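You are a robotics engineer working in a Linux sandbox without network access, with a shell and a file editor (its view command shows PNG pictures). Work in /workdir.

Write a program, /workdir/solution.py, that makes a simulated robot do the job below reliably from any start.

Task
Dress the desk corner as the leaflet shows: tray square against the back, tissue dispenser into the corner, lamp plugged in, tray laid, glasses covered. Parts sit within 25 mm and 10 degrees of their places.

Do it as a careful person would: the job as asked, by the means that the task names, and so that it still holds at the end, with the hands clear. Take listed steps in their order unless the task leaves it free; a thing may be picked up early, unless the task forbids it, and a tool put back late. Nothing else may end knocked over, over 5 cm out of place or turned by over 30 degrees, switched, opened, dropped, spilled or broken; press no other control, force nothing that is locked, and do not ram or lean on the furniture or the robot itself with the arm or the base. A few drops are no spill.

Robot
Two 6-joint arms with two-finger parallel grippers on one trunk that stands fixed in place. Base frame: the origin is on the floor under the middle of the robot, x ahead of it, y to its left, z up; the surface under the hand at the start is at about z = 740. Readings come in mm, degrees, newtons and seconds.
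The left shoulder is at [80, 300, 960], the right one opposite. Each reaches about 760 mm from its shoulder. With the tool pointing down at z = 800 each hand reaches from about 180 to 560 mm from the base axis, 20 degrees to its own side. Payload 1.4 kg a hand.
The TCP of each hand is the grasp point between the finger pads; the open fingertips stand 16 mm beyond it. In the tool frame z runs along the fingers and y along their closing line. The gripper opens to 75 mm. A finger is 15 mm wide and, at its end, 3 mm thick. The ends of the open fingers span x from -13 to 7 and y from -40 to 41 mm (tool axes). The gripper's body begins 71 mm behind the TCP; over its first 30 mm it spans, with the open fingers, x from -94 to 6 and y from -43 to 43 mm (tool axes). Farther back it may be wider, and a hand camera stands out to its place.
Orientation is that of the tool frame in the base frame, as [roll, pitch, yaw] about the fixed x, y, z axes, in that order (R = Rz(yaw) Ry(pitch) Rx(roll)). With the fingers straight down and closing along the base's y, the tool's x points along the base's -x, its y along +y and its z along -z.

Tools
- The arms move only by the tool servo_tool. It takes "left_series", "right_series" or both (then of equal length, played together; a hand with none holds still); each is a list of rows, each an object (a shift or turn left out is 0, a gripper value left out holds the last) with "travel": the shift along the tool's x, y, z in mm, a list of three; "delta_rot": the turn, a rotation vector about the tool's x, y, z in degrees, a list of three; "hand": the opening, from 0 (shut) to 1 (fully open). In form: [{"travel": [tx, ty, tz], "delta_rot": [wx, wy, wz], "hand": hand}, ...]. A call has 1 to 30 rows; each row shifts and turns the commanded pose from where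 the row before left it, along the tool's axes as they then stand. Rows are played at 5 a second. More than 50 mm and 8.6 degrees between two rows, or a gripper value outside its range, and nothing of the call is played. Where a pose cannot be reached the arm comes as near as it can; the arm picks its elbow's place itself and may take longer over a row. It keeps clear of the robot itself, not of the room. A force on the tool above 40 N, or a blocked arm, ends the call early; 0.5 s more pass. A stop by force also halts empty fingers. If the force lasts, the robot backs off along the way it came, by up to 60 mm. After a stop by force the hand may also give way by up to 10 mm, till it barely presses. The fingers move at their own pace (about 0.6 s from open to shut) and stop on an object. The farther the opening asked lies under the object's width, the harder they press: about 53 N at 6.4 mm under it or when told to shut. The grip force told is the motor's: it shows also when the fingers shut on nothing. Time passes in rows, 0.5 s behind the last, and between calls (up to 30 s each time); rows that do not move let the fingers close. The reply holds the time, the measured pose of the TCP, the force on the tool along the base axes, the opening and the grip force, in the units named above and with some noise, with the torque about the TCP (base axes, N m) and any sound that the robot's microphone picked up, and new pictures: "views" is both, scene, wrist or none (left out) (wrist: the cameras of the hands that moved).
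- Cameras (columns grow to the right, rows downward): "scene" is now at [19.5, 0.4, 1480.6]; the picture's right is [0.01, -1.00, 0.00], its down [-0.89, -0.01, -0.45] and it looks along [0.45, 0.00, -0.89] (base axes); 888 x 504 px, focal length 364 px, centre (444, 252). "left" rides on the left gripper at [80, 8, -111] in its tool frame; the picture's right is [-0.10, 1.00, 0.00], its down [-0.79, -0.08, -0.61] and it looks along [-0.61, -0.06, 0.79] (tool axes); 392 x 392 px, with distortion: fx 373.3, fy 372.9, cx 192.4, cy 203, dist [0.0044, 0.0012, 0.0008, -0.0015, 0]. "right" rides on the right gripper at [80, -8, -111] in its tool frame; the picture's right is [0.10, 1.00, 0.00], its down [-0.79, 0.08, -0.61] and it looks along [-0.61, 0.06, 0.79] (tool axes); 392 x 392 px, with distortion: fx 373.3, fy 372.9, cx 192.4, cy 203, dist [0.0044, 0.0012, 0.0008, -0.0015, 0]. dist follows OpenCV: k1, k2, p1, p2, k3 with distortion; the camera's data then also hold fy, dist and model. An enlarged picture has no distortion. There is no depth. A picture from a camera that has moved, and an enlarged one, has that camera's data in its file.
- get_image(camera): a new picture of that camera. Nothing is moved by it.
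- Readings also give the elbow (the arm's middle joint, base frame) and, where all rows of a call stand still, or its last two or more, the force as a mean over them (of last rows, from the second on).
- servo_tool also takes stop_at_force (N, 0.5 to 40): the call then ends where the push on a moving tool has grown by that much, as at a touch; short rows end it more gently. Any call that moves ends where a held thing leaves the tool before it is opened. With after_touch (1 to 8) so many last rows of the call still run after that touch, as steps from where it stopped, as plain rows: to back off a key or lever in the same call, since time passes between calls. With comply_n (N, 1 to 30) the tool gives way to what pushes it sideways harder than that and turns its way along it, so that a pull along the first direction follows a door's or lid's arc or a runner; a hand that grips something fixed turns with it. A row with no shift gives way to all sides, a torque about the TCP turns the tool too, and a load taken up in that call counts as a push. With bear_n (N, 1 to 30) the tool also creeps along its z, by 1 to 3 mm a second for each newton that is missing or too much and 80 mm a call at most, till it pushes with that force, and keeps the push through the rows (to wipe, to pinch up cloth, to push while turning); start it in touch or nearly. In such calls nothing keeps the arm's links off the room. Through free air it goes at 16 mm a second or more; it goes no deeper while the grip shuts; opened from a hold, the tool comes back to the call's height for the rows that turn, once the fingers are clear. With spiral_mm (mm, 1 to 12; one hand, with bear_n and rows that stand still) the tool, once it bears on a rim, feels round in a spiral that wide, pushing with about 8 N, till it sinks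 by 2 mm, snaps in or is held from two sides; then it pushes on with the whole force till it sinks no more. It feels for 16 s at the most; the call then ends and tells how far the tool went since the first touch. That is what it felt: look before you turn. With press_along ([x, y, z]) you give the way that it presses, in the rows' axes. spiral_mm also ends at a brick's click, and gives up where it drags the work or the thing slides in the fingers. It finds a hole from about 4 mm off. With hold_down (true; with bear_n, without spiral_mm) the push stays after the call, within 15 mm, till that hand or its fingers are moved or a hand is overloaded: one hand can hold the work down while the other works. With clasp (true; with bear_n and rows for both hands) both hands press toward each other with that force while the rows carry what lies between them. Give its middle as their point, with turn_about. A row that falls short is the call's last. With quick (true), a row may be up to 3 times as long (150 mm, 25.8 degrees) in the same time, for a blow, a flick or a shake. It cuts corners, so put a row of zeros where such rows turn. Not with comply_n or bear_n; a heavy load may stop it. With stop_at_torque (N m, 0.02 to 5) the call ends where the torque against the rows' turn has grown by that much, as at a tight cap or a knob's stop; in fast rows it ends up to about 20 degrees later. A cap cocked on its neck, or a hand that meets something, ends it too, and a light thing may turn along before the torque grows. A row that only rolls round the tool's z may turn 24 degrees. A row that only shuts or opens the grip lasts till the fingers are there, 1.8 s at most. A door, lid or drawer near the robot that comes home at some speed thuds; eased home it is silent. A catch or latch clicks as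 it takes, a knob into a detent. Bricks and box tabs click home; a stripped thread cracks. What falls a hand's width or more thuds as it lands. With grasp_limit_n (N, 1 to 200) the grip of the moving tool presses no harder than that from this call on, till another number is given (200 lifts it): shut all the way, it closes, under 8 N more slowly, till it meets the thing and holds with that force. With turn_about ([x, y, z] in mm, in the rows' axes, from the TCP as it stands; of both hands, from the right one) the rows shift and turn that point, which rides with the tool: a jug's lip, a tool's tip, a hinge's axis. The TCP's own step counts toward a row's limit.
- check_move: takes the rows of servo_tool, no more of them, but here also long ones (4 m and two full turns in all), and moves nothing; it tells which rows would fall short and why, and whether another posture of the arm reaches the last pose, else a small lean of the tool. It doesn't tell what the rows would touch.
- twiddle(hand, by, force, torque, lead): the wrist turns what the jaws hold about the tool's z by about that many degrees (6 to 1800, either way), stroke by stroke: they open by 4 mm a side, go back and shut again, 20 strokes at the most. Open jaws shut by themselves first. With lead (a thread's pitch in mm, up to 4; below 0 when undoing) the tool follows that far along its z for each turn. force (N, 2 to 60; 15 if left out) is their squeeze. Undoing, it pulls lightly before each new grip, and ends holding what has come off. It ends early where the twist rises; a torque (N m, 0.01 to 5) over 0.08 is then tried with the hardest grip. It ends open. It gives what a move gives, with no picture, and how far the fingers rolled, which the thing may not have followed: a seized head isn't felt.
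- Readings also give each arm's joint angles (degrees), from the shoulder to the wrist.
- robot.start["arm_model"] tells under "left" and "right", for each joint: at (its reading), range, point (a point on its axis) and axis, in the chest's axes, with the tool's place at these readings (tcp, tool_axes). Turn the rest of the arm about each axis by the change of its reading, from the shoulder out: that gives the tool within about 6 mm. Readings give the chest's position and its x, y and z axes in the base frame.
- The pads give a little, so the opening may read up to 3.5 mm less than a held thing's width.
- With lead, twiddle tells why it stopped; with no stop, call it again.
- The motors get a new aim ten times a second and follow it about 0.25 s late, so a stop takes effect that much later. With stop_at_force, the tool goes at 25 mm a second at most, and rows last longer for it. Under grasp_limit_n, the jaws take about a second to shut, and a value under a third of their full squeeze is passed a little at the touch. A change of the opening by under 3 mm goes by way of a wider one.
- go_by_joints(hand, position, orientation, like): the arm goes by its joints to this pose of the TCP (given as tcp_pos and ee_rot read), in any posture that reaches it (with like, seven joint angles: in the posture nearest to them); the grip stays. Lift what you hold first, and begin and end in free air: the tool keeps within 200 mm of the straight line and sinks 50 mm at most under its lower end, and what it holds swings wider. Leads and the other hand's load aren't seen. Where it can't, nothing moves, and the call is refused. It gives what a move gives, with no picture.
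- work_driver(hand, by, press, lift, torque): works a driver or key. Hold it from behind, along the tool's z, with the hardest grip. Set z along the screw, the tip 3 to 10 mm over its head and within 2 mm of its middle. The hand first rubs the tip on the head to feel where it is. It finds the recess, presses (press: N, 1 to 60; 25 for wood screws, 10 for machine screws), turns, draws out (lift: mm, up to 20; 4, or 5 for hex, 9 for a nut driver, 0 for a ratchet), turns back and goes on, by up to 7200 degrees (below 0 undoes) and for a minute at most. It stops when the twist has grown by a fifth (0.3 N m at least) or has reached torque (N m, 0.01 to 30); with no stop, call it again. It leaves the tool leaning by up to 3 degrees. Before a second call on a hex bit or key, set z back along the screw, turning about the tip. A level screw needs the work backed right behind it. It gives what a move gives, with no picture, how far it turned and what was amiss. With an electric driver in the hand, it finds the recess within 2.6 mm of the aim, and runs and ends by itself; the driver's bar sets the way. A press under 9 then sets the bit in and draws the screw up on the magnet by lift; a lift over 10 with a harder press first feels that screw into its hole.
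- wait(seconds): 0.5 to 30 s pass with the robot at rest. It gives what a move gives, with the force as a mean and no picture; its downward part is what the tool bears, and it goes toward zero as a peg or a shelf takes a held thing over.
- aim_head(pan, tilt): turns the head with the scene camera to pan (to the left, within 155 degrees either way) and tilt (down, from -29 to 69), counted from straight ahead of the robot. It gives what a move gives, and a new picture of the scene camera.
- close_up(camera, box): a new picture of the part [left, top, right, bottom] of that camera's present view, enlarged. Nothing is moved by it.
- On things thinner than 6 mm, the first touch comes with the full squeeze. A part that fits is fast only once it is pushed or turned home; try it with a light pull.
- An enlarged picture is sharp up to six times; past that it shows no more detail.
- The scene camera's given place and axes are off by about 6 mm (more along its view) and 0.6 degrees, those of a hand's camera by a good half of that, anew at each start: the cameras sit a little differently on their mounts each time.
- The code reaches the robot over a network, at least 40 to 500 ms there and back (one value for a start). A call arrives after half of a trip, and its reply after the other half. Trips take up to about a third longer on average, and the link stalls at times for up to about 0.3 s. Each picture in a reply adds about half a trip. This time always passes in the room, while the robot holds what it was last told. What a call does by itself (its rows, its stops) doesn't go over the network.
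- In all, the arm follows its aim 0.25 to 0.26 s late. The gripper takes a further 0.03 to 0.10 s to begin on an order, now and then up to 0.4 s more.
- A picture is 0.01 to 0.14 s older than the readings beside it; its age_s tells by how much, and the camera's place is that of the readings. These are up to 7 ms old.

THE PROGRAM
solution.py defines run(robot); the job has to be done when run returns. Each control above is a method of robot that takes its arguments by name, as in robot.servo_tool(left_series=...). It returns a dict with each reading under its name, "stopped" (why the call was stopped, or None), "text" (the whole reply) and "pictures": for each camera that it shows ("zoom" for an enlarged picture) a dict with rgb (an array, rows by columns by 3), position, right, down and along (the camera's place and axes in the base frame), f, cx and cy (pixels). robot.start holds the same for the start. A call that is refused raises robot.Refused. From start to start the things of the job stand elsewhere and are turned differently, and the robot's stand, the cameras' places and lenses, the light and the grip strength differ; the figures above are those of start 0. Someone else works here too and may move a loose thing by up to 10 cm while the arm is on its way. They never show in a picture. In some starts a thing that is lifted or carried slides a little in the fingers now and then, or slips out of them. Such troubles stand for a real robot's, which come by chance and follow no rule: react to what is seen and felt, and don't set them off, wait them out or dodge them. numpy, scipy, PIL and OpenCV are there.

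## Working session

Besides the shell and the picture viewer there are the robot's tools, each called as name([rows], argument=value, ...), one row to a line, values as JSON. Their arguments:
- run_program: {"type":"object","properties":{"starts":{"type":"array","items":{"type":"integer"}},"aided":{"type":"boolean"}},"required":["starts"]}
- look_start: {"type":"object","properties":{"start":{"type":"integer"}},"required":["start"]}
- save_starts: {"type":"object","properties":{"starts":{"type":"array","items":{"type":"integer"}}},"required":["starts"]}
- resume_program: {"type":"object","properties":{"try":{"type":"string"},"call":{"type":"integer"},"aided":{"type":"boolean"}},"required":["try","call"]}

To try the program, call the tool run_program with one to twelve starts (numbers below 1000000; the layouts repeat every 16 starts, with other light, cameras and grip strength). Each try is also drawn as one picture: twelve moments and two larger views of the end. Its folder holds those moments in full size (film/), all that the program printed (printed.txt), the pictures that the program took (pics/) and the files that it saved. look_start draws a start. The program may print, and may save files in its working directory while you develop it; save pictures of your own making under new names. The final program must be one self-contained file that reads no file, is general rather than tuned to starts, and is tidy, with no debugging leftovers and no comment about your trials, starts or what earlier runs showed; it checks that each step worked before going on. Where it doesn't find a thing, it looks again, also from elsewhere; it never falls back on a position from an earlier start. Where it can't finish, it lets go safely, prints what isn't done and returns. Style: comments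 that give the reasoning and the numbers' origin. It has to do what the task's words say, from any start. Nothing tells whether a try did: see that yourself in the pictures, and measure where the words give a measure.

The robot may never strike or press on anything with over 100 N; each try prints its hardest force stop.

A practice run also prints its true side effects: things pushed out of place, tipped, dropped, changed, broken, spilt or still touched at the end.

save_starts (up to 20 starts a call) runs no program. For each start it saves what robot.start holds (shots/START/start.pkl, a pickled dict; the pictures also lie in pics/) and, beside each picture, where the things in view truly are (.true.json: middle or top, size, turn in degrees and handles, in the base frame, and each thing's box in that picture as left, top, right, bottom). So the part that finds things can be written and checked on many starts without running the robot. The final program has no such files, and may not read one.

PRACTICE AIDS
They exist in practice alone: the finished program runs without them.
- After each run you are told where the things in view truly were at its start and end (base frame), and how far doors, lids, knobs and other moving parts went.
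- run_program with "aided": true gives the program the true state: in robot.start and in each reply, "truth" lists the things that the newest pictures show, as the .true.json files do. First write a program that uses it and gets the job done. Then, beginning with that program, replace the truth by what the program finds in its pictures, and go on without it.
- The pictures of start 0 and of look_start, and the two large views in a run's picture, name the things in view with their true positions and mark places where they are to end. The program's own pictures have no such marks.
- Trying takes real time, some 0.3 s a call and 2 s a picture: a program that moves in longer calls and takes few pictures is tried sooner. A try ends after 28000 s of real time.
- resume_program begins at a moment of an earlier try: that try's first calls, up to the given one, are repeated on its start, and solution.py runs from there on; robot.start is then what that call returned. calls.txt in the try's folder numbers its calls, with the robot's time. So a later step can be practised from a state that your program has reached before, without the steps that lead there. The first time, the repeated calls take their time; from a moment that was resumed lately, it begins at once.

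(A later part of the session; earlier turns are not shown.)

```bash
cd /workdir && cat src/a_geometry.py src/b_vision.py
```

```text
"""Dress the desk corner: tray, tissue dispenser, lamp, bottles, remote, tumblers, covers.

The scene camera finds every thing by its colours and fits its outline.  The hand cameras
measure how far each hand truly is from where it is read, and how a thing lies in the fingers.
Grasps and paths are planned against a model of the desk, and each step is checked by a new look.

Lengths are mm, angles radians, poses 4x4 matrices in the base frame.
"""
import math

import cv2
import numpy as np
from scipy.spatial import ConvexHull
from scipy.spatial.transform import Rotation

# ---------------------------------------------------------------------------
# Geometry
# ---------------------------------------------------------------------------
DEG = math.pi / 180
UP = np.array([0.0, 0.0, 1.0])
FAR = 40.0  # gaps wider than this count alike


class Trouble(Exception):
    """A step did not go as planned; the desk has to be looked at anew."""


def turn(axis, angle):
    """Turn about axis 0, 1 or 2; an array of angles gives an array of poses."""
    c, s = np.cos(angle), np.sin(angle)
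    i, j = (axis + 1) % 3, (axis + 2) % 3
    T = np.tile(np.eye(4), np.shape(angle) + (1, 1))
    T[..., i, i], T[..., i, j], T[..., j, i], T[..., j, j] = c, -s, s, c
    return T


def shift(x=0.0, y=0.0, z=0.0):
    p = np.stack(np.broadcast_arrays(x, y, z), -1)
    T = np.tile(np.eye(4), p.shape[:-1] + (1, 1))
    T[..., :3, 3] = p
    return T


def standing(x, y, z, yaw):
    return shift(x, y, z) @ turn(2, yaw)


def twist(v):
    """Pose from three shifts and a rotation vector."""
    v = np.array(v, float)
    T = shift(v[..., 0], v[..., 1], v[..., 2])
    T[..., :3, :3] = Rotation.from_rotvec(v[..., 3:].reshape(-1, 3)).as_matrix().reshape(v.shape[:-1] + (3, 3))
    return T


def twist_of(T):
    return np.concatenate([T[..., :3, 3], Rotation.from_matrix(T[..., :3, :3]).as_rotvec()], -1)


def inv(T):
    return np.linalg.inv(T)


def apply(T, points):
    """Points (n, 3) or one point, carried by one pose or by each of many."""
    points = np.asarray(points, float)
    origin = T[..., None, :3, 3] if points.ndim > 1 else T[..., :3, 3]
    return points @ np.swapaxes(T[..., :3, :3], -1, -2) + origin


def between(A, B, count):
    """Poses along the straight way from A to B."""
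    return A @ twist(np.linspace(0, 1, count)[:, None] * twist_of(inv(A) @ B))


def yaw_of(T):
    return np.arctan2(T[..., 1, 0], T[..., 0, 0])


def tilt_of(T):
    return math.acos(np.clip(T[2, 2], -1, 1))


def wrap(angle, period=2 * math.pi):
    return (angle + period / 2) % period - period / 2


def norm(v):
    return np.linalg.norm(v, axis=-1)


def unit(v):
    return v / np.maximum(norm(v), 1e-9)[..., None]


def grid(*axes):
    """All combinations of the values, one a row."""
    return np.stack(np.meshgrid(*axes, indexing="ij"), -1).reshape(-1, len(axes)).astype(float)


def hand_pose(x, y, z, heading, lean, cant=0.0):
    """Fingers down, then leaned so that they point along the heading, and canted to its left."""
    return standing(x, y, z, heading) @ turn(0, cant) @ turn(1, math.pi - lean)


def heading_of(T):
    return math.atan2(-T[0, 1], T[1, 1])


class Hull:
    """A convex body that blocks the sight, as the half spaces  normal . p <= offset."""

    def __init__(self, normals, offsets):
        self.normals, self.offsets = normals, offsets

    @staticmethod
    def around(points):
        planes = np.unique(ConvexHull(points).equations.round(5), axis=0)
        return Hull(planes[:, :3], -planes[:, 3])

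    def at(self, T):
        normals = self.normals @ T[:3, :3].T
        return Hull(normals, self.offsets + normals @ T[:3, 3])

    def hides(self, eye, points, grow=0.0):
        """Whether the sight lines from the eye to the points pass through the body."""
        room = (self.offsets + grow - self.normals @ eye)[:, None]
        rate = self.normals @ (points - eye).T
        t = room / np.where(np.abs(rate) < 1e-9, 1e-9, rate)
        return np.where(rate < 0, t, 0).max(0) < np.where(rate >= 0, t, 1).min(0, initial=1)


class Solid:
    """A prism over a rectangle with rounded corners; a full radius makes it a cylinder."""

    def __init__(self, hx, hy, z0, z1, radius=0.0, T=np.eye(4)):
        self.shape, self.T, self.back = (hx, hy, z0, z1, radius), T, inv(T)
        corners = apply(T, grid((-hx, hx), (-hy, hy), (z0, z1)))
        self.low, self.high = corners.min(0), corners.max(0)
        a = np.arange(12) * 30 * DEG if radius > 5 else np.arange(4) * 90 * DEG
        c, s = np.cos(a), np.sin(a)
        sides = np.abs(c) * (hx - radius) + np.abs(s) * (hy - radius) + radius
        self.hull = Hull(np.vstack([np.c_[c, s, 0 * a], UP, -UP]), np.r_[sides, z1, -z0]).at(T)

    def at(self, T):
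        return Solid(*self.shape, T @ self.T)

    def distance(self, points):
        """Distance of points from the surface; negative inside."""
        def beyond(a, b):
            return np.hypot(np.maximum(a, 0), np.maximum(b, 0)) + np.minimum(np.maximum(a, b), 0)

        hx, hy, z0, z1, radius = self.shape
        x, y, z = np.moveaxis(apply(self.back, points), -1, 0)
        aside = beyond(np.abs(x) - hx + radius, np.abs(y) - hy + radius) - radius
        return beyond(aside, np.maximum(z0 - z, z - z1))

    def skin(self):
        """Points round its sides, close enough that no board or rim fits between them."""
        hx, hy, z0, z1, radius = self.shape
        rim = rounded(hx, hy, radius, 0, ANY, 18)[:, :3]
        return apply(self.T, np.vstack([rim + z * UP for z in np.linspace(z0, z1, int((z1 - z0) / 50) + 2)]))


def box(x0, x1, y0, y1, z0, z1, radius=0.0):
    return Solid((x1 - x0) / 2, (y1 - y0) / 2, z0, z1, radius, shift((x0 + x1) / 2, (y0 + y1) / 2))


def cylinder(radius, z0, z1):
    return Solid(radius, radius, z0, z1, radius)


def gaps(solids, centres, radii):
    """For each set of balls (centres: set, ball, xyz) the least gap to any of the solids."""
    flat = centres.reshape(-1, 3)
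    reach = FAR + np.max(radii)
    best = np.full(len(flat), reach)
    low, high = flat.min(0, initial=np.inf) - reach, flat.max(0, initial=-np.inf) + reach
    for solid in solids:
        if (solid.low < high).all() and (solid.high > low).all():
            near = np.flatnonzero(((flat > solid.low - reach) & (flat < solid.high + reach)).all(1))
            best[near] = np.minimum(best[near], solid.distance(flat[near]))
    return np.minimum((best.reshape(centres.shape[:2]) - radii).min(1), FAR)


# ---------------------------------------------------------------------------
# Pictures
# ---------------------------------------------------------------------------
# Colours are log ratios to the desk's wood, which takes out the light and the colour cast: ranges
# of brightness, warmth (red over blue) and greenness, set about midway between the materials.
BLACK, PALE, YELLOW, BLUE, GLASS, RED, WOOD = range(7)
COLOUR_RANGES = np.array([[(-9, -0.42), (-0.45, -0.12), (-0.2, 0.2)],
                          [(0.22, 9), (-0.40, -0.02), (-0.1, 0.1)],
                          [(0.0, 9), (0.05, 0.45), (0.02, 0.3)],
                          [(-9, 9), (-9, -0.60), (-0.3, 0.3)],
                          [(-0.35, 0.35), (-0.40, -0.12), (-0.04, 0.12)],
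                          [(-9, 9), (0.25, 9), (-9, -0.12)],
                          [(-0.6, 0.3), (-0.10, 0.10), (-0.06, 0.06)]], np.float32)
COLOUR_SOFTNESS = np.array([0.1, 0.04, 0.025], np.float32)

# What is expected across an edge, going from outside to inside: weights on
# (brightness, warmth) whose sum has to rise there.  ANY takes every step; MILKY is glass, which
# is cooler than the wood and brighter than the tray.
ANY, BRIGHT, DARK, COOL, WARM, MILKY = range(6)
STEP_OF = np.array([[0, 0], [1, 0], [-1, 0], [0, -1], [0, 1], [0.5, -1]], np.float32)


class View:
    """A picture as a pinhole camera at pose T (x right, y down, z ahead)."""

    def __init__(self, picture):
        rgb = np.ascontiguousarray(picture["rgb"])
        # The given centre counts from the picture's edge, not from the first pixel's middle.
        self.f, self.centre = picture["f"], np.array([picture["cx"], picture["cy"]]) - 0.5
        if "dist" in picture:
            K = np.array([[self.f, 0, self.centre[0]], [0, self.f, self.centre[1]], [0, 0, 1]])
            lens = K.copy()
            lens[1, 1] = picture.get("fy", self.f)
            maps = cv2.initUndistortRectifyMap(lens, np.asarray(picture["dist"], float), None, K,
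                                               rgb.shape[1::-1], cv2.CV_32FC1)
            rgb = cv2.remap(rgb, *maps, cv2.INTER_LINEAR, borderMode=cv2.BORDER_REPLICATE)
        self.rgb, self.size = rgb, np.array(rgb.shape[1::-1])
        self.T = shift(*picture["position"])
        axes = np.array([picture[k] for k in ("right", "down", "along")]).T
        self.T[:3, :3] = Rotation.from_matrix(axes).as_matrix()
        self.screens = []  # hulls in the camera's own frame, such as the fingers
        # The offset of 25 grey levels keeps the grain of dark parts from counting as colour.
        smooth = cv2.GaussianBlur(rgb.astype(np.float32), (0, 0), 0.8) + 25
        mix = np.array([[1 / 3, 1 / 3, 1 / 3], [1, 0, -1], [-0.5, 1, -0.5]], np.float32)
        self.shade = cv2.GaussianBlur(cv2.transform(np.log(smooth), mix), (0, 0), 0.7)
        grey = cv2.transform(smooth, mix[:1])
        # Edges are sought in the root of the brightness, where the grain is about even.
        self.relief = np.dstack([2 * np.sqrt(grey / np.median(grey[::4, ::4])), 2 * self.shade[..., 1]])
        self.wood, self.colour_maps = None, {}

    @property
    def eye(self):
        return self.T[:3, 3]

    def local(self, points):
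        return (np.asarray(points, float) - self.eye) @ self.T[:3, :3]

    def project(self, points):
        p = self.local(points)
        return self.centre + self.f * p[..., :2] / np.maximum(p[..., 2:], 1.0)

    def sees(self, points, hulls=()):
        """Which points are in the picture and not behind a hull."""
        (u, v), (width, height) = self.project(points).T, self.size
        seen = (u > 2) & (u < width - 3) & (v > 2) & (v < height - 3) & (self.local(points)[:, 2] > 30)
        for hull in list(hulls) + [screen.at(self.T) for screen in self.screens]:
            seen[seen] = ~hull.hides(self.eye, points[seen])
        return seen

    def colour(self, colour):
        """For each pixel, from -1 to 1, whether it has that colour."""
        if colour not in self.colour_maps:
            inside = [np.minimum(shade - low, high - shade) / soft for shade, (low, high), soft in
                      zip(cv2.split(self.shade), COLOUR_RANGES[colour] + self.wood[:, None], COLOUR_SOFTNESS)]
            self.colour_maps[colour] = np.clip(np.minimum.reduce(inside), -1, 1)
        return self.colour_maps[colour]


def sample(image, pixels, border=cv2.BORDER_REPLICATE):
    flat = np.asarray(pixels, np.float32).reshape(-1, 2)
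    rows = np.resize(flat, (len(flat) // 4096 + 1, min(len(flat) + 1, 4096), 2))  # remap limits each side
    values = cv2.remap(image, rows, None, cv2.INTER_LINEAR, borderMode=border)
    return values.reshape((-1,) + image.shape[2:])[:len(flat)].reshape(pixels.shape[:-1] + image.shape[2:])


def spots(points, colour, weight):
    """Colour samples (place, colour, weight); a negative weight stands for 'not this colour'."""
    points = np.atleast_2d(points)[:, :3]
    return np.c_[points, np.full(len(points), colour), np.full(len(points), weight / len(points))]


def colour_scores(view, samples, poses):
    """For each pose, the weighted sum of how well the samples' colours match."""
    rows = (inv(view.T) @ poses)[:, :3].transpose(1, 0, 2).astype(np.float32, order="C")
    score = np.zeros(len(poses))
    for colour in np.unique(samples[:, 3]).astype(int):
        group = samples[samples[:, 3] == colour].astype(np.float32)
        x, y, z = rows @ np.c_[group[:, :3], np.ones(len(group), np.float32)].T
        scale = view.f / np.maximum(z, 1)
        pixels = np.stack([x * scale + float(view.centre[0]), y * scale + float(view.centre[1])], -1)
        score += sample(view.colour(colour), pixels, cv2.BORDER_CONSTANT) @ group[:, 4]
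    return score


# ---------------------------------------------------------------------------
# Outlines, and fitting them to a picture
# ---------------------------------------------------------------------------
def edges(points, along, inward, kind):
    """Edge samples, one row each: place, direction, the way to the inside, expected step."""
    return np.hstack([points, np.broadcast_to(along, points.shape), np.broadcast_to(inward, points.shape),
                      np.full((len(points), 1), kind)])


def placed(T, E):
    R = T[:3, :3].T
    return np.hstack([apply(T, E[:, :3]), E[:, 3:6] @ R, E[:, 6:9] @ R, E[:, 9:]])


def line(a, b, inward, kind, count):
    a, b = np.asarray(a, float), np.asarray(b, float)
    t = (np.arange(count)[:, None] + 0.5) / count
    return edges(a + t * (b - a), unit(b - a), inward, kind)


def ring(r, z, kind, count=32, start=0.0, span=2 * math.pi, ry=None):
    a = start + (np.arange(count) + 0.5) * span / count
    c, s, zero, ry = np.cos(a), np.sin(a), np.zeros(count), r if ry is None else ry
    return edges(np.c_[r * c, ry * s, zero + z], unit(np.c_[-r * s, ry * c, zero]), -np.c_[c, s, zero], kind)


def rounded(hx, hy, radius, z, kind, spacing):
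    """A level rectangle with rounded corners."""
    parts = []
    for k in range(4):
        a, b = (hx, hy) if k % 2 == 0 else (hy, hx)
        side = line((a, radius - b, z), (a, b - radius, z), (-1, 0, 0), kind, math.ceil(2 * (b - radius) / spacing))
        bend = ring(radius, z, kind, int(1.6 * radius / spacing) + 1, 0, math.pi / 2)[:None if radius else 0]
        parts.append(placed(turn(2, k * math.pi / 2), np.vstack([side, placed(shift(a - radius, b - radius), bend)])))
    return np.vstack(parts)


def flanks(r0, z0, r1, z1, eye, kind, count):
    """The two outline edges of an upright cone as the eye sees them."""
    slope = (r1 - r0) / (z1 - z0)
    half = math.acos(np.clip((r0 + slope * (eye[2] - z0)) / max(norm(eye[:2]), 1), -1, 1))
    parts = []
    for a in (math.atan2(eye[1], eye[0]) + half, math.atan2(eye[1], eye[0]) - half):
        c, s = math.cos(a), math.sin(a)
        parts.append(line((r0 * c, r0 * s, z0), (r1 * c, r1 * s, z1), (-c, -s, 0), kind, count))
    return np.vstack(parts)


def arc(r, z, eye, kind, near=True, count=12, span=140 * DEG):
    """The part of a level circle on the eye's side, or on the far side."""
    return ring(r, z, kind, count, math.atan2(eye[1], eye[0]) - span / 2 + (0 if near else math.pi), span)


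def block(low, high, radius, eye, kind, spacing):
    """The outline of a box with rounded edges as the eye sees it."""
    low, high = np.asarray(low, float), np.asarray(high, float)
    parts = [np.zeros((0, 10))]
    for axis, si, sj in grid(range(3), (-1, 1), (-1, 1)).astype(int):
        i, j = (axis + 1) % 3, (axis + 2) % 3
        core, out = np.zeros(3), np.zeros(3)
        core[i] = high[i] - radius if si > 0 else low[i] + radius
        core[j] = high[j] - radius if sj > 0 else low[j] + radius
        di, dj = si * (eye[i] - core[i]) - radius, sj * (eye[j] - core[j]) - radius
        if (di > 0) != (dj > 0):  # one of the two faces is turned to the eye, the other away
            out[i], out[j] = si * abs(dj), sj * abs(di)
            a, b = core + radius * unit(out), core + radius * unit(out)
            a[axis], b[axis] = low[axis] + radius + 1, high[axis] - radius - 1
            parts.append(line(a, b, -unit(out), kind, int((high[axis] - low[axis]) / spacing) + 2))
    return np.vstack(parts)


def in_picture(view, E):
    """Pixels of edge samples, and their normals there, pointing inward."""
    pixels = view.project(E[:, :3])
    along = unit(view.project(E[:, :3] + E[:, 3:6]) - pixels)
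    normal = np.c_[-along[:, 1], along[:, 0]]
    side = ((view.project(E[:, :3] + E[:, 6:9]) - pixels) * normal).sum(1)
    return pixels, normal * np.where(side < 0, -1, 1)[:, None]


def strength(steps, kinds):
    """How strongly steps in (brightness, warmth) speak for edges of these kinds."""
    size = norm(steps)
    return np.where(kinds == ANY, size, np.clip(2 * (steps * STEP_OF[kinds]).sum(-1), 0, size))


def seek_edges(view, pixels, normal, kinds, reach):
    """Offset along each normal of the best step within reach (pixels), and its clarity from 0 to 1."""
    t = np.arange(-math.ceil(reach) - 2, math.ceil(reach) + 3)
    along = np.c_[normal[:, 1], -normal[:, 0]]
    across = pixels[:, None] + t[:, None] * normal[:, None]
    profile = np.mean([sample(view.relief, across + k * along[:, None]) for k in (-3, -1.5, 0, 1.5, 3)], axis=0)
    power = strength(profile[:, 2:] - profile[:, :-2], kinds[:, None])
    before, here, after, t = power[:, :-2], power[:, 1:-1], power[:, 2:], t[2:-2]
    # Among clear steps the nearest should win rather than the hardest, hence the root.
    merit = np.where((here >= before) & (here > after), np.sqrt(here), 0) * np.exp(-0.7 * (t / reach) ** 2)
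    n, k = np.arange(len(pixels)), merit.argmax(1)
    before, here, after = before[n, k], here[n, k], after[n, k]
    offset = t[k] + np.clip(0.5 * (before - after) / np.minimum(before - 2 * here + after, -1e-6), -0.5, 0.5)
    return offset, np.where(merit[n, k] > 0, np.clip((here - 0.02) / 0.06, 0, 1), 0)  # grain alone gives 0.02


class Guess:
    """An uncertain pose: base @ twist(root @ u), where u is expected to be about 1 in size.

    For a body, outline(eye) gives its edges and hulls are what may hide them.  A fit leaves u,
    its covariance, the number of edge samples in sight and the share of them that agreed.
    """

    def __init__(self, base, root, outline=None, hulls=()):
        self.base, self.root = base, np.diag(root) if np.ndim(root) == 1 else root
        self.outline, self.hulls = outline, hulls
        self.u, self.covariance, self.seen, self.share = np.zeros(6), np.eye(6), 0, 0.0

    @property
    def T(self):
        return self.base @ twist(self.root @ self.u)

    def edges_in(self, view):
        T = self.T
        E = placed(T, self.outline(apply(inv(T), view.eye)))
        return E[view.sees(E[:, :3], self.hulls)]

    def rates(self, points, gradients):
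        """How a measure with these gradients at these points changes with u."""
        T = self.T
        along = gradients @ T[:3, :3]
        return np.c_[along, np.cross(apply(inv(T), points), along)] @ self.root


def fit_outlines(view, carrier, mount, bodies, reaches):
    """Adjust the camera's carrier and the bodies till the outlines lie on the picture's edges.

    reaches are the search ranges of the rounds, in pixels.  Returns the samples that agreed.
    """
    guesses = [carrier] + bodies
    for reach in reaches:
        view.T = carrier.T @ mount
        parts = [body.edges_in(view) for body in bodies]
        owner = np.repeat(np.arange(len(bodies)), [len(part) for part in parts])
        E = np.vstack(parts)
        pixels, normal = in_picture(view, E)
        miss, clarity = seek_edges(view, pixels, normal, E[:, 9].astype(int), reach)
        p = view.local(E[:, :3])
        gradients = (np.c_[normal, -(normal * p[:, :2]).sum(1) / p[:, 2]] * view.f / p[:, 2:]) @ view.T[:3, :3].T
        J = np.hstack([-carrier.rates(E[:, :3], gradients)]
                      + [body.rates(E[:, :3], gradients) * (owner == k)[:, None] for k, body in enumerate(bodies)])
        u = np.concatenate([guess.u for guess in guesses])
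        step = np.zeros(len(u))
        for scale in np.maximum(reach * np.array([1, 0.6, 0.4, 0.3]), 0.8):  # ever stricter with stray edges
            weight = clarity / (1 + ((miss - J @ step) / scale) ** 2) ** 2 / max(1.0, reach / 3) ** 2
            covariance = inv(J.T @ (J * weight[:, None]) + np.eye(len(u)))
            step = covariance @ (J.T @ (weight * miss) - u)
        agreed = clarity * (np.abs(miss - J @ step) < 1.5)
        for k, guess in enumerate(guesses):
            own, mine = slice(6 * k, 6 * k + 6), agreed[owner == k - 1] if k else agreed
            guess.u, guess.covariance = u[own] + step[own], covariance[own, own]
            guess.seen, guess.share = len(mine), mine.sum() / max(len(mine), 1)
    view.T = carrier.T @ mount
    return agreed.sum()


def rough_aims(view, E, span, count):
    """The best few turns of the camera, within span about each axis, that bring edges near E."""
    start, found = view.T, []
    offsets = grid(*[np.arange(-view.f * span, view.f * span, 3.0)] * 2)
    for roll in np.arange(-span, span + 1e-6, 1.5 * DEG):
        view.T = start @ turn(2, roll)
        pixels, normal = in_picture(view, E)
        trial = pixels + offsets[:, None]
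        steps = sample(view.relief, trial + 2.5 * normal) - sample(view.relief, trial - 2.5 * normal)
        score = np.minimum(strength(steps, E[:, 9].astype(int)), 0.3).mean(1)
        du, dv = offsets[score.argmax()] / view.f
        found.append((score.max(), view.T @ twist([0, 0, 0, dv, -du, 0])))
    view.T = start
    return [T for _, T in sorted(found, key=lambda item: -item[0])[:count]]
```

```bash
cd /workdir && cat src/c_things.py src/d_kinematics.py
```

```text
# ---------------------------------------------------------------------------
# The things.  Sizes were measured in calibrated close-ups; each frame stands on the thing's foot.
# ---------------------------------------------------------------------------
DESK_Z = 740.0
DESK_AREA = (-370, 350, -660, 778)  # x and y ranges of the desk top, from the foot of the socket
ROBOT_BODY = box(-300, 162, -430, 430, 600, 860)
OPEN = 75.0
PINCH = np.array([1.0, 0, 8])  # the middle of the fingers' ends, in the tool frame
LEANS = (-24, -12, 0, 12, 24, 36, 46)  # beyond this the hand camera comes down to the fingertips' height


def disc(r, z):
    return np.vstack([ring(r, z, ANY, 8), ring(r / 2, z, ANY, 4)])


class Grasp:
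    """A way to hold a thing: the tool's pose in the thing's frame, and what the fingers do."""

    def __init__(self, point, heading, lean, size, opening, penalty=0.0, final=True, cant=0):
        T = hand_pose(*point, heading * DEG, lean * DEG, cant * DEG) @ shift(*-PINCH)
        tips = apply(T, [(x, y, z) for x, z in ((6.5, 15.5), (-12, 8)) for y in (-opening / 2, opening / 2)])
        self.T = shift(0, 0, max(2.5 - tips[:, 2].min(), 0)) @ T  # the fingertips stay off the desk
        self.size, self.opening = size, opening  # the opening that it holds at, and that it comes with
        self.penalty, self.final = penalty + (lean / 60) ** 2, final  # final: fit for the last move

    def fits(self, width):
        return -6 < width - self.size < 4  # the pads give by up to 3.5 mm


class Thing:
    """Something on the desk: how it looks, its bulk, and where it is believed to be."""

    period = 2 * math.pi  # the turn after which it looks the same; 0 if it is round
    step, yaws = 4, [0]  # the spacing of the places that a search tries, and the turns
    variants = (0,)  # turns that the colours can hardly tell apart
    anchor = (0, 0, 0), PALE  # a telling point on it and that point's colour, to narrow the search
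    allowance = 25  # mm that it may be off its place
    squeeze, weight, lifted = 30, 1.0, True  # the grip's force and its weight in newtons; whether it is carried
    # How far it may shift and turn in a grip: ahead, along the closing line, up; then about these.
    play = (3, 0.5, 3, 0.5 * DEG, 4 * DEG, 0.7 * DEG)

    def __init__(self):
        self.T, self.doubt, self.homes = None, 0.0, []  # homes: the poses in which it may belong
        self.skin = np.vstack([solid.skin() for solid in self.solids])

    def solids_at(self, T):
        return [solid.at(T) for solid in self.solids]

    def hulls(self):
        return [solid.hull.at(self.T) for solid in self.solids]

    def guess(self, T, doubt, hulls):
        """It stands flat, so only its place and, unless it is round, its turn are in doubt."""
        reach = norm(self.skin[:, :2]).max()
        return Guess(T, [doubt, doubt, 0.2, 0, 0, doubt / reach if self.period else 0], self.outline, hulls)


class Corner(Thing):
    """The back board and the side board; the origin is on the desk under the socket."""

    name, anchor = "desk corner", ((-9.5, 0, 84.5), PALE)
    variants = (0, -4 * DEG, 4 * DEG, -8 * DEG, 8 * DEG)
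    FACE = shift(-9.5, 0, 84.5) @ turn(1, -90 * DEG)  # on the socket's face, z out of it
    solids = [box(0, 20, -210, 410, 0, 165.4), box(-140, 20, 390, 410, 0, 165.4), box(-9.5, 0, -41.5, 41.5, 43, 126)]
    samples = np.vstack([spots(apply(FACE, ring(20, 0, ANY, 12)[:, :3]), PALE, 1),
                         spots(apply(FACE, ring(34, 0, ANY, 12)[:, :3]), BLACK, 1),
                         spots(grid([0], (-60, 60), (60, 83, 106)), WOOD, 1)])

    def outline(self, eye):
        h = 165.4
        holes = [placed(shift(12), ring(3.7, 0, DARK, 10))] + [placed(shift(-8, y), ring(2.9, 0, DARK, 10))
                                                               for y in (-9.5, 9.5)]
        E = np.vstack([line((0, -210, h), (0, 390, h), (1, 0, 0), BRIGHT, 40),
                       line((0, -210, 0), (0, 390, 0), (0, 0, 1), DARK, 20),
                       line((0, -210, 0), (0, -210, h), (0, 1, 0), DARK, 14),
                       line((-140, 390, h), (0, 390, h), (0, 1, 0), BRIGHT, 12),
                       line((-140, 390, 0), (0, 390, 0), (0, 1, 0), DARK, 6),
                       placed(self.FACE, np.vstack([ring(25.6, 0, BRIGHT)] + holes)),
                       block((-9.5, -41.5, 43), (0, 41.5, 126), 1, eye, DARK, norm(eye) / 60)])
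        hidden = [solid.hull.hides(eye, E[:, :3], -2) for solid in self.solids]
        return E[~np.any(hidden, axis=0)]


class Leaflet(Thing):
    """An A3 sheet that leans back on a stand."""

    name, anchor = "leaflet", ((-96, -150, 20), PALE)
    step, yaws = 7, np.arange(-30, 31, 2) * DEG  # it faces the reader
    FACE = shift(-24, 0, 138) @ turn(1, -58.6 * DEG)
    solids = [Solid(160, 210, -8, 0, T=FACE), box(-20, 97, -210, 210, 0, 135)]
    samples = np.vstack([spots(apply(FACE, rounded(140, 202, 0, 0, ANY, 40)[:, :3]), PALE, 1),
                         spots(apply(FACE, rounded(162, 224, 0, 0, ANY, 40)[:, :3]), PALE, -0.3)])

    def outline(self, eye):
        return placed(self.FACE, rounded(148.5, 210, 0, 0, BRIGHT, 15))


class Tray(Thing):
    name, period, anchor = "tray", math.pi, ((0, 0, 3), BLACK)
    step, yaws = 8, np.arange(0, 180, 4) * DEG
    FLOOR = 4.0
    bulk = Solid(133.5, 164, 0, 18, 24)
    solids = ([box(x - 7, x + 7, -156, 156, 0, 18, 6) for x in (-126.5, 126.5)]
              + [box(-126, 126, y - 7, y + 7, 0, 18, 6) for y in (-157, 157)])
    # Too large to lift by one rim, it is slid by it.  From a rim's middle it slews least.
    squeeze, lifted, play = 200, False, (3, 1, 0.3, 0, 0, 3 * DEG)
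    grasps = [Grasp(apply(turn(2, side * 90 * DEG), ((127, 157.5)[side % 2], along, 12)), side * 90 + heading, lean,
                    11.5, 36, (along / 90) ** 2)
              for side in range(4) for along in (0, -45, 45, -90, 90) for heading in (-90, 90) for lean in LEANS[:-1]]
    samples = np.vstack([spots(rounded(124, 155, 20, 15, ANY, 45), BLACK, 1),
                         spots(rounded(146, 177, 30, 17, ANY, 45), BLACK, -1)])

    def hulls(self):
        return [Solid(125, 156, 0, 1, 24).hull.at(self.T)] + super().hulls()

    def outline(self, eye):
        E = rounded(130, 160.5, 20.5, 14.5, DARK, 12)  # the middle of its round lip
        out = unit(np.cross(E[:, 3:6], eye - E[:, :3]))
        E[:, :3] -= 3.5 * out * np.sign((out * E[:, 6:9]).sum(1))[:, None]
        return E


class Dispenser(Thing):
    name, period, anchor = "tissue dispenser", math.pi, ((0, 0, 58), PALE)
    step, yaws = 6, np.arange(0, 180, 5) * DEG
    solids = [Solid(114, 54, 0, 58, 3)]
    # Too wide for the jaws, it is held by spreading the fingertips in its slot, above the tissues.
    squeeze, weight, play = 200, 2.0, (3, 1, 2, 1 * DEG, 3 * DEG, 2 * DEG)
    grasps = [Grasp((0, 0, 57.5), heading, lean, 25.6, 0) for heading in (0, 180) for lean in LEANS[:-1]]
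    samples = np.vstack([spots(rounded(106, 46, 0, 58, ANY, 25), PALE, 1),
                         spots(rounded(126, 66, 0, 58, ANY, 25), PALE, -0.6)])

    def outline(self, eye):
        return np.vstack([block((-114, -54, 0), (114, 54, 58), 3.6, eye, BRIGHT, 10), ring(65.5, 58, DARK, ry=18.3)])


class Lamp(Thing):
    """Upright, the pins along x."""

    name, anchor = "lamp", ((0, 0, 62), PALE)
    step, yaws = 3, np.arange(0, 360, 15) * DEG
    variants = (0, -15 * DEG, 15 * DEG)
    solids = [Solid(14, 21, 0, 62, 4), box(-27, -14, -15, 15, 23, 55, 6), box(14, 30, -12, 12, 20, 46)]
    PINS, TIPS = 16.0, np.array([30.0, 0, 30])  # the pins' length, and the point amid their tips
    # Held in line with its pins, so that plugging doesn't twist it in the fingers.
    squeeze, weight, play = 200, 0.5, (2, 0.5, 3, 0.5 * DEG, 0.7 * DEG, 0.5 * DEG)
    grasps = ([Grasp((0, 0, 42), heading, lean, 42, 62, final=False) for heading in (0, 180) for lean in LEANS[:-1]]
              + [Grasp((0, 0, 32), 0, lean, 42, 62) for lean in (46, 52)])
    samples = np.vstack([spots(grid((-8, 0, 8), (-15, 0, 15), [62]), PALE, 1),
                         spots(grid([-20], (-6, 0, 6), (36, 44)), YELLOW, 1),
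                         spots(grid([24], (-14, 0, 14), [62]), PALE, -0.4),
                         spots(ring(52, 31, ANY, 10), PALE, -0.4)])

    def outline(self, eye):
        # The dome is half an ellipsoid: a ball's outline, squeezed.
        middle, half = np.array([-14, 0, 39]), np.array([13, 16.5, 16.5])
        toward = unit((eye - middle) / half)
        ball = ring(1, 1 / norm((eye - middle) / half), ANY, 32)
        side = unit(np.cross(toward, (1, 0, 0.01)))
        axes = np.array([side, np.cross(toward, side), toward]) * half
        dome = edges(middle + ball[:, :3] @ axes, unit(ball[:, 3:6] @ axes), unit(ball[:, 6:9] @ axes), ANY)
        parts = [dome[dome[:, 0] < -14.5]]
        for y, z, r in ((0, 43, 3.1), (-9.5, 23, 2.4), (9.5, 23, 2.4)):
            out = unit(np.cross((1, 0, 0), eye - (22, y, z)))
            parts += [line((17, y, z) + k * r * out, (28, y, z) + k * r * out, -k * out, ANY, 3) for k in (-1, 1)]
        E = np.vstack(parts + [block((-14, -21, 0), (14, 21, 62), 5, eye, ANY, 4)])
        return E[~np.any([solid.hull.hides(eye, E[:, :3], -3) for solid in self.solids[:2]], axis=0)]


class Bottle(Thing):
    name, period, anchor = "bottle", 0, ((0, 0, 130), BLUE)
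    solids = [cylinder(25, 0, 102), cylinder(19, 102, 113), cylinder(14, 113, 137)]
    weight = 2.2
    grasps = ([Grasp((0, 0, 82), 0, lean, 49, OPEN) for lean in LEANS + (56,)]
              + [Grasp((0, 0, 128), 0, lean, 27.6, 55, 1.5) for lean in LEANS + (56,)])
    # Samples of round things have x toward the eye.
    samples = np.vstack([spots(disc(10, 137), BLUE, 1), spots(ring(28, 132, ANY, 8), BLUE, -0.5),
                         spots(ring(24.7, 62, ANY, 5, -0.8, 1.6), PALE, 0.3),
                         spots(ring(24.7, 45, ANY, 5, -0.8, 1.6), BLUE, 0.3)])

    def outline(self, eye):
        return np.vstack([arc(13.8, 137, eye, COOL, False), arc(13.8, 122, eye, COOL), arc(22.5, 0, eye, MILKY),
                          flanks(13.8, 123, 13.8, 136, eye, COOL, 3), flanks(24.7, 10, 24.7, 80, eye, MILKY, 10),
                          arc(24.7, 49.6, eye, BRIGHT), arc(24.7, 40.2, eye, COOL)])


class Remote(Thing):
    """Keys up, x toward the red power key."""

    name, anchor = "remote", ((77.2, 12, 19), RED)
    step, yaws = 2.5, np.arange(0, 360, 4) * DEG
    solids = [Solid(88, 21, 0, 19, 4)]
    # Narrow openings and grips near an end get it away from a board; a canted hand reaches farther.
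    grasps = [Grasp((x, 0, 0), heading, lean, 42, opening, (x / 45) ** 2 + (opening < 60) + abs(cant) / 3, cant=cant)
              for x in (0, -30, 30, -60, 60) for heading in (0, 180) for lean in LEANS
              for opening, cant in ((62, 0), (52, 0), (54, -10), (54, 10))]
    # Its keys still tell it where it lies black on the black tray.
    samples = np.vstack([spots(grid((-80, -60, -50, 0, 14, 27), (-13, 13), [18]), BLACK, 1),
                         spots(rounded(104, 40, 0, 10, ANY, 30), BLACK, -0.4), spots((14.4, 0, 19), BLACK, -0.5),
                         spots((77.2, 12, 19), RED, 0.5), spots((-36.7, 13.8, 19), RED, 0.3)])

    def outline(self, eye):
        keys = [placed(shift(x, y), rounded(hx, hy, 0, 19, kind, 4)) for x, y, hx, hy, kind in
                ((14.4, 0, 6.2, 5.8, BRIGHT), (77.2, 12, 4.3, 4.8, WARM), (-36.7, 13.8, 3.8, 3.8, WARM),
                 (-36.7, -4.4, 3.8, 3.8, WARM))]
        return np.vstack([block((-88, -21, 0), (88, 21, 18), 5, eye, DARK, 10)] + keys)


class Tumbler(Thing):
    name, period, anchor = "tumbler", 0, ((0, 0, 41), GLASS)
    solids = [cylinder(27, 41, 82), cylinder(25.2, 0, 41)]
    squeeze = 15
    grasps = [Grasp((0, 0, 58), 0, lean, 52, OPEN) for lean in LEANS + (56,)]
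    samples = np.vstack([spots(np.vstack([disc(18, z) for z in (2, 41, 80)]), GLASS, 1),
                         spots(grid([0], (-36, 36), (0, 27, 54, 82)), GLASS, -0.6),
                         spots(ring(33, 0, ANY, 4, -1, 2), GLASS, -0.3),
                         spots(ring(36, 82, ANY, 4, math.pi - 1, 2), GLASS, -0.3)])

    def outline(self, eye):
        return np.vstack([arc(26.9, 82, eye, MILKY, False, 16), arc(23.4, 0, eye, MILKY, True, 16),
                          flanks(23.4, 0, 26.9, 82, eye, MILKY, 12)])


class Cover(Thing):
    name, period, anchor = "cover", 0, ((0, 0, 17), PALE)
    solids = [cylinder(30.5, 0, 17)]
    SEAT = 66.5  # its foot's height over that of the glass that it covers
    squeeze, weight, allowance = 5, 0.0, 10  # it is only paper
    grasps = [Grasp((0, 0, 0), 0, lean, 60, OPEN) for lean in LEANS]
    samples = np.vstack([spots(disc(26.5, 17), PALE, 1), spots(ring(42, 10, ANY, 12), PALE, -1)])

    def outline(self, eye):
        return np.vstack([ring(23.8, 17, DARK), ring(29.5, 17, BRIGHT)])


# ---------------------------------------------------------------------------
# The arms' kinematics and bulk
# ---------------------------------------------------------------------------
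# Joints here: shoulder yaw, shoulder, elbow, wrist pitch, wrist yaw, roll.  Link lengths and
# ranges are those of robot.start["arm_model"], with the zero where the arm points straight up.
SIDES = {"left": 1, "right": -1}
UPPER_ARM, FOREARM, WRIST, TOOL = 264.0, np.array([-60.0, 0, 245]), 73.8, np.array([44.0, 0, 166.5])
ELBOW_STRAIGHT = math.atan2(-FOREARM[0], FOREARM[2])
JOINT_LOW = np.array([-148, -88, 14, -88, -88, -118]) * DEG
JOINT_HIGH = np.array([148, 118, 175, 88, 88, 118]) * DEG
JOINT_AXES = (2, 1, 1, 1, 0, 2)
STIFFNESS = np.array([80, 80, 80, 10, 10, 10])  # N m a radian: torque readings against command offsets
NO_LOAD = np.zeros(3), np.zeros(3)  # a load is a force in the base frame and its point in the tool frame


def link_frames(side, q):
    """Poses of the arm's foot, of its links and, last, of the tool."""
    q = np.moveaxis(np.asarray(q, float), -1, 0)
    frames = [shift(60, 300 * SIDES[side], 960)]
    for axis, angle, link in zip(JOINT_AXES, q,
                                 ((20, 0, 0), (0, 0, UPPER_ARM), FOREARM, (0, 0, WRIST), (0, 0, 0), TOOL)):
        frames.append(frames[-1] @ turn(axis, angle) @ shift(*link))
    return frames


def tool_at(side, q):
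    return link_frames(side, q)[-1]


def joints_for(side, T):
    """Joint angles for tool poses, and the least angle left to a limit (below 0: out of reach)."""
    wrist = apply(T, -TOOL) - (60, 300 * SIDES[side], 960)
    yaw = np.arctan2(wrist[..., 1], wrist[..., 0])
    R = turn(2, -yaw) @ T
    pitch = np.arctan2(R[..., 0, 2], R[..., 2, 2]) % (2 * math.pi)
    out = norm(wrist[..., :2]) - 20 - WRIST * np.sin(pitch)
    up = wrist[..., 2] - WRIST * np.cos(pitch)
    fore = norm(FOREARM)
    cosine = (out ** 2 + up ** 2 - UPPER_ARM ** 2 - fore ** 2) / (2 * UPPER_ARM * fore)
    bend = np.arccos(np.clip(cosine, -1, 1))
    shoulder = np.arctan2(out, up) - np.arctan2(fore * np.sin(bend), UPPER_ARM + fore * np.cos(bend))
    elbow = bend + ELBOW_STRAIGHT
    q = np.stack([yaw, shoulder, elbow, pitch - shoulder - elbow,
                  -np.arcsin(np.clip(R[..., 1, 2], -1, 1)), np.arctan2(R[..., 1, 0], R[..., 1, 1])], -1)
    # The last 16 degrees of the elbow add only 5 mm of reach, less than the readings are off.
    slack = np.minimum(np.minimum(q - JOINT_LOW, JOINT_HIGH - q).min(-1), bend - 16 * DEG)
    return q, np.where(np.abs(cosine) > 1, -1.0, slack)


# Balls (x, y, z, radius) in the tool frame.  A finger's y counts from its pad; its wedge shape
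# was measured in hand camera pictures, the gripper's body is as the robot's data give it.
FINGER_BALLS = np.array([(3, 1.5, 13, 3), (-3, 1.5, 11, 3), (-10, 1.5, 7, 3), (2, 3, 1, 4), (-14, 2, 0, 3),
                         (2, 4, -12, 4.5), (-12, 3, -12, 4), (-26, 2, -12, 3), (-1, 8, -28, 8), (-20, 5, -28, 6),
                         (-40, 3, -28, 4), (-4, 12, -48, 11), (-28, 9, -48, 10), (-55, 6, -48, 7),
                         (-8, 16, -66, 13), (-40, 12, -68, 11), (-74, 8, -68, 10)])
BODY_BALLS = np.array([(x, y, -88, 18) for x in (-78, -44, -10) for y in (-27, 0, 27)]
                      + [(-44, 0, z, 35) for z in (-120, -145, -170)]
                      + [(x, 0, -140, 12) for x in (5, 30, 55, 75)])
CAMERA_BALL = np.array([87, 8, -120, 20])
# What each arm has to avoid of the robot: its body, the head's pole and the other arm's foot.
ROBOT_PARTS = {side: [ROBOT_BODY, box(-90, 30, -50, 50, 860, 1550, 40),
                      box(-20, 140, -300 * sign - 80, -300 * sign + 80, 860, 1300, 60)] for side, sign in SIDES.items()}


def hand_balls(side, width):
    finger = FINGER_BALLS + (0, width / 2, 0, 0)
    return np.vstack([finger, finger * (1, -1, 1, 1), BODY_BALLS, CAMERA_BALL * (1, SIDES[side], 1, 1)])


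def joint_torques(frames, force, point):
    """Torque (N m) about each joint of a force at a point."""
    return np.stack([(np.cross(point - frame[..., :3, 3], force) * frame[..., :3, axis]).sum(-1) / 1000
                     for frame, axis in zip(frames, JOINT_AXES)], -1)


def load_torques(frames, load):
    return joint_torques(frames, load[0], apply(frames[6], load[1]))


def gravity_torques(frames):
    """Torque of the links' weight; each weight is an estimate, borne by so many joints."""
    at = [frame[..., :3, 3] for frame in frames]
    links = [(11.8, (at[1] + at[2]) / 2, 2), (9.8, (at[2] + at[3]) / 2, 3), (8.3, at[4], 4),
             (6.9, apply(frames[5], 70 * UP), 5)]
    return sum(joint_torques(frames, -weight * UP, point) * (np.arange(6) < count) for weight, point, count in links)


# The true hand is not where the motors say.  The gap is modelled as small shifts (axes 0 to 2) and
# turns (3 to 5) in the link frames: (frame, axis, typical size).  Sizes and SAG (degrees for each
# N m on a joint) come from comparing readings with hand camera poses.  The last six
# terms stand for what the others miss; they hold only near the posture in which they were seen.
ERROR_TERMS = [(0, 0, 8.5), (0, 1, 3.5), (0, 2, 2), (0, 3, 0.3 * DEG), (0, 4, 1 * DEG), (0, 5, 0.45 * DEG),
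               (1, 2, 0.4), (1, 3, 0.2 * DEG), (1, 4, 0.4 * DEG), (2, 2, 0.6), (2, 4, 0.3 * DEG), (2, 5, 0.4 * DEG),
               (3, 4, 1.8 * DEG), (4, 0, 1.2), (4, 3, 1.3 * DEG), (5, 5, 2.4 * DEG),
               *[(6, axis, 0.9) for axis in range(3)], *[(6, axis, 0.25 * DEG) for axis in range(3, 6)]]
SAG = np.array([0.053, 0.053, 0.144, 0.32, 0.3, 0.3]) * DEG


def error_rates(side, q, load):
    """The tool's twist for one typical size of each error term, and the twist from the sag."""
    frames = link_frames(side, q)
    back = inv(frames[6])
    seen_from_tool = [back @ frame for frame in frames]

    def rate(frame, axis):
        way, origin = seen_from_tool[frame][..., :3, axis % 3], seen_from_tool[frame][..., :3, 3]
        return np.concatenate([way, 0 * way] if axis < 3 else [np.cross(origin, way), way], -1)

    give = SAG * (gravity_torques(frames) + load_torques(frames, load))
    sag = sum(rate(joint, 3 + axis) * give[..., joint, None] for joint, axis in enumerate(JOINT_AXES))
    return np.stack([0.2 * sag] + [size * rate(frame, axis) for frame, axis, size in ERROR_TERMS], -1), sag
```

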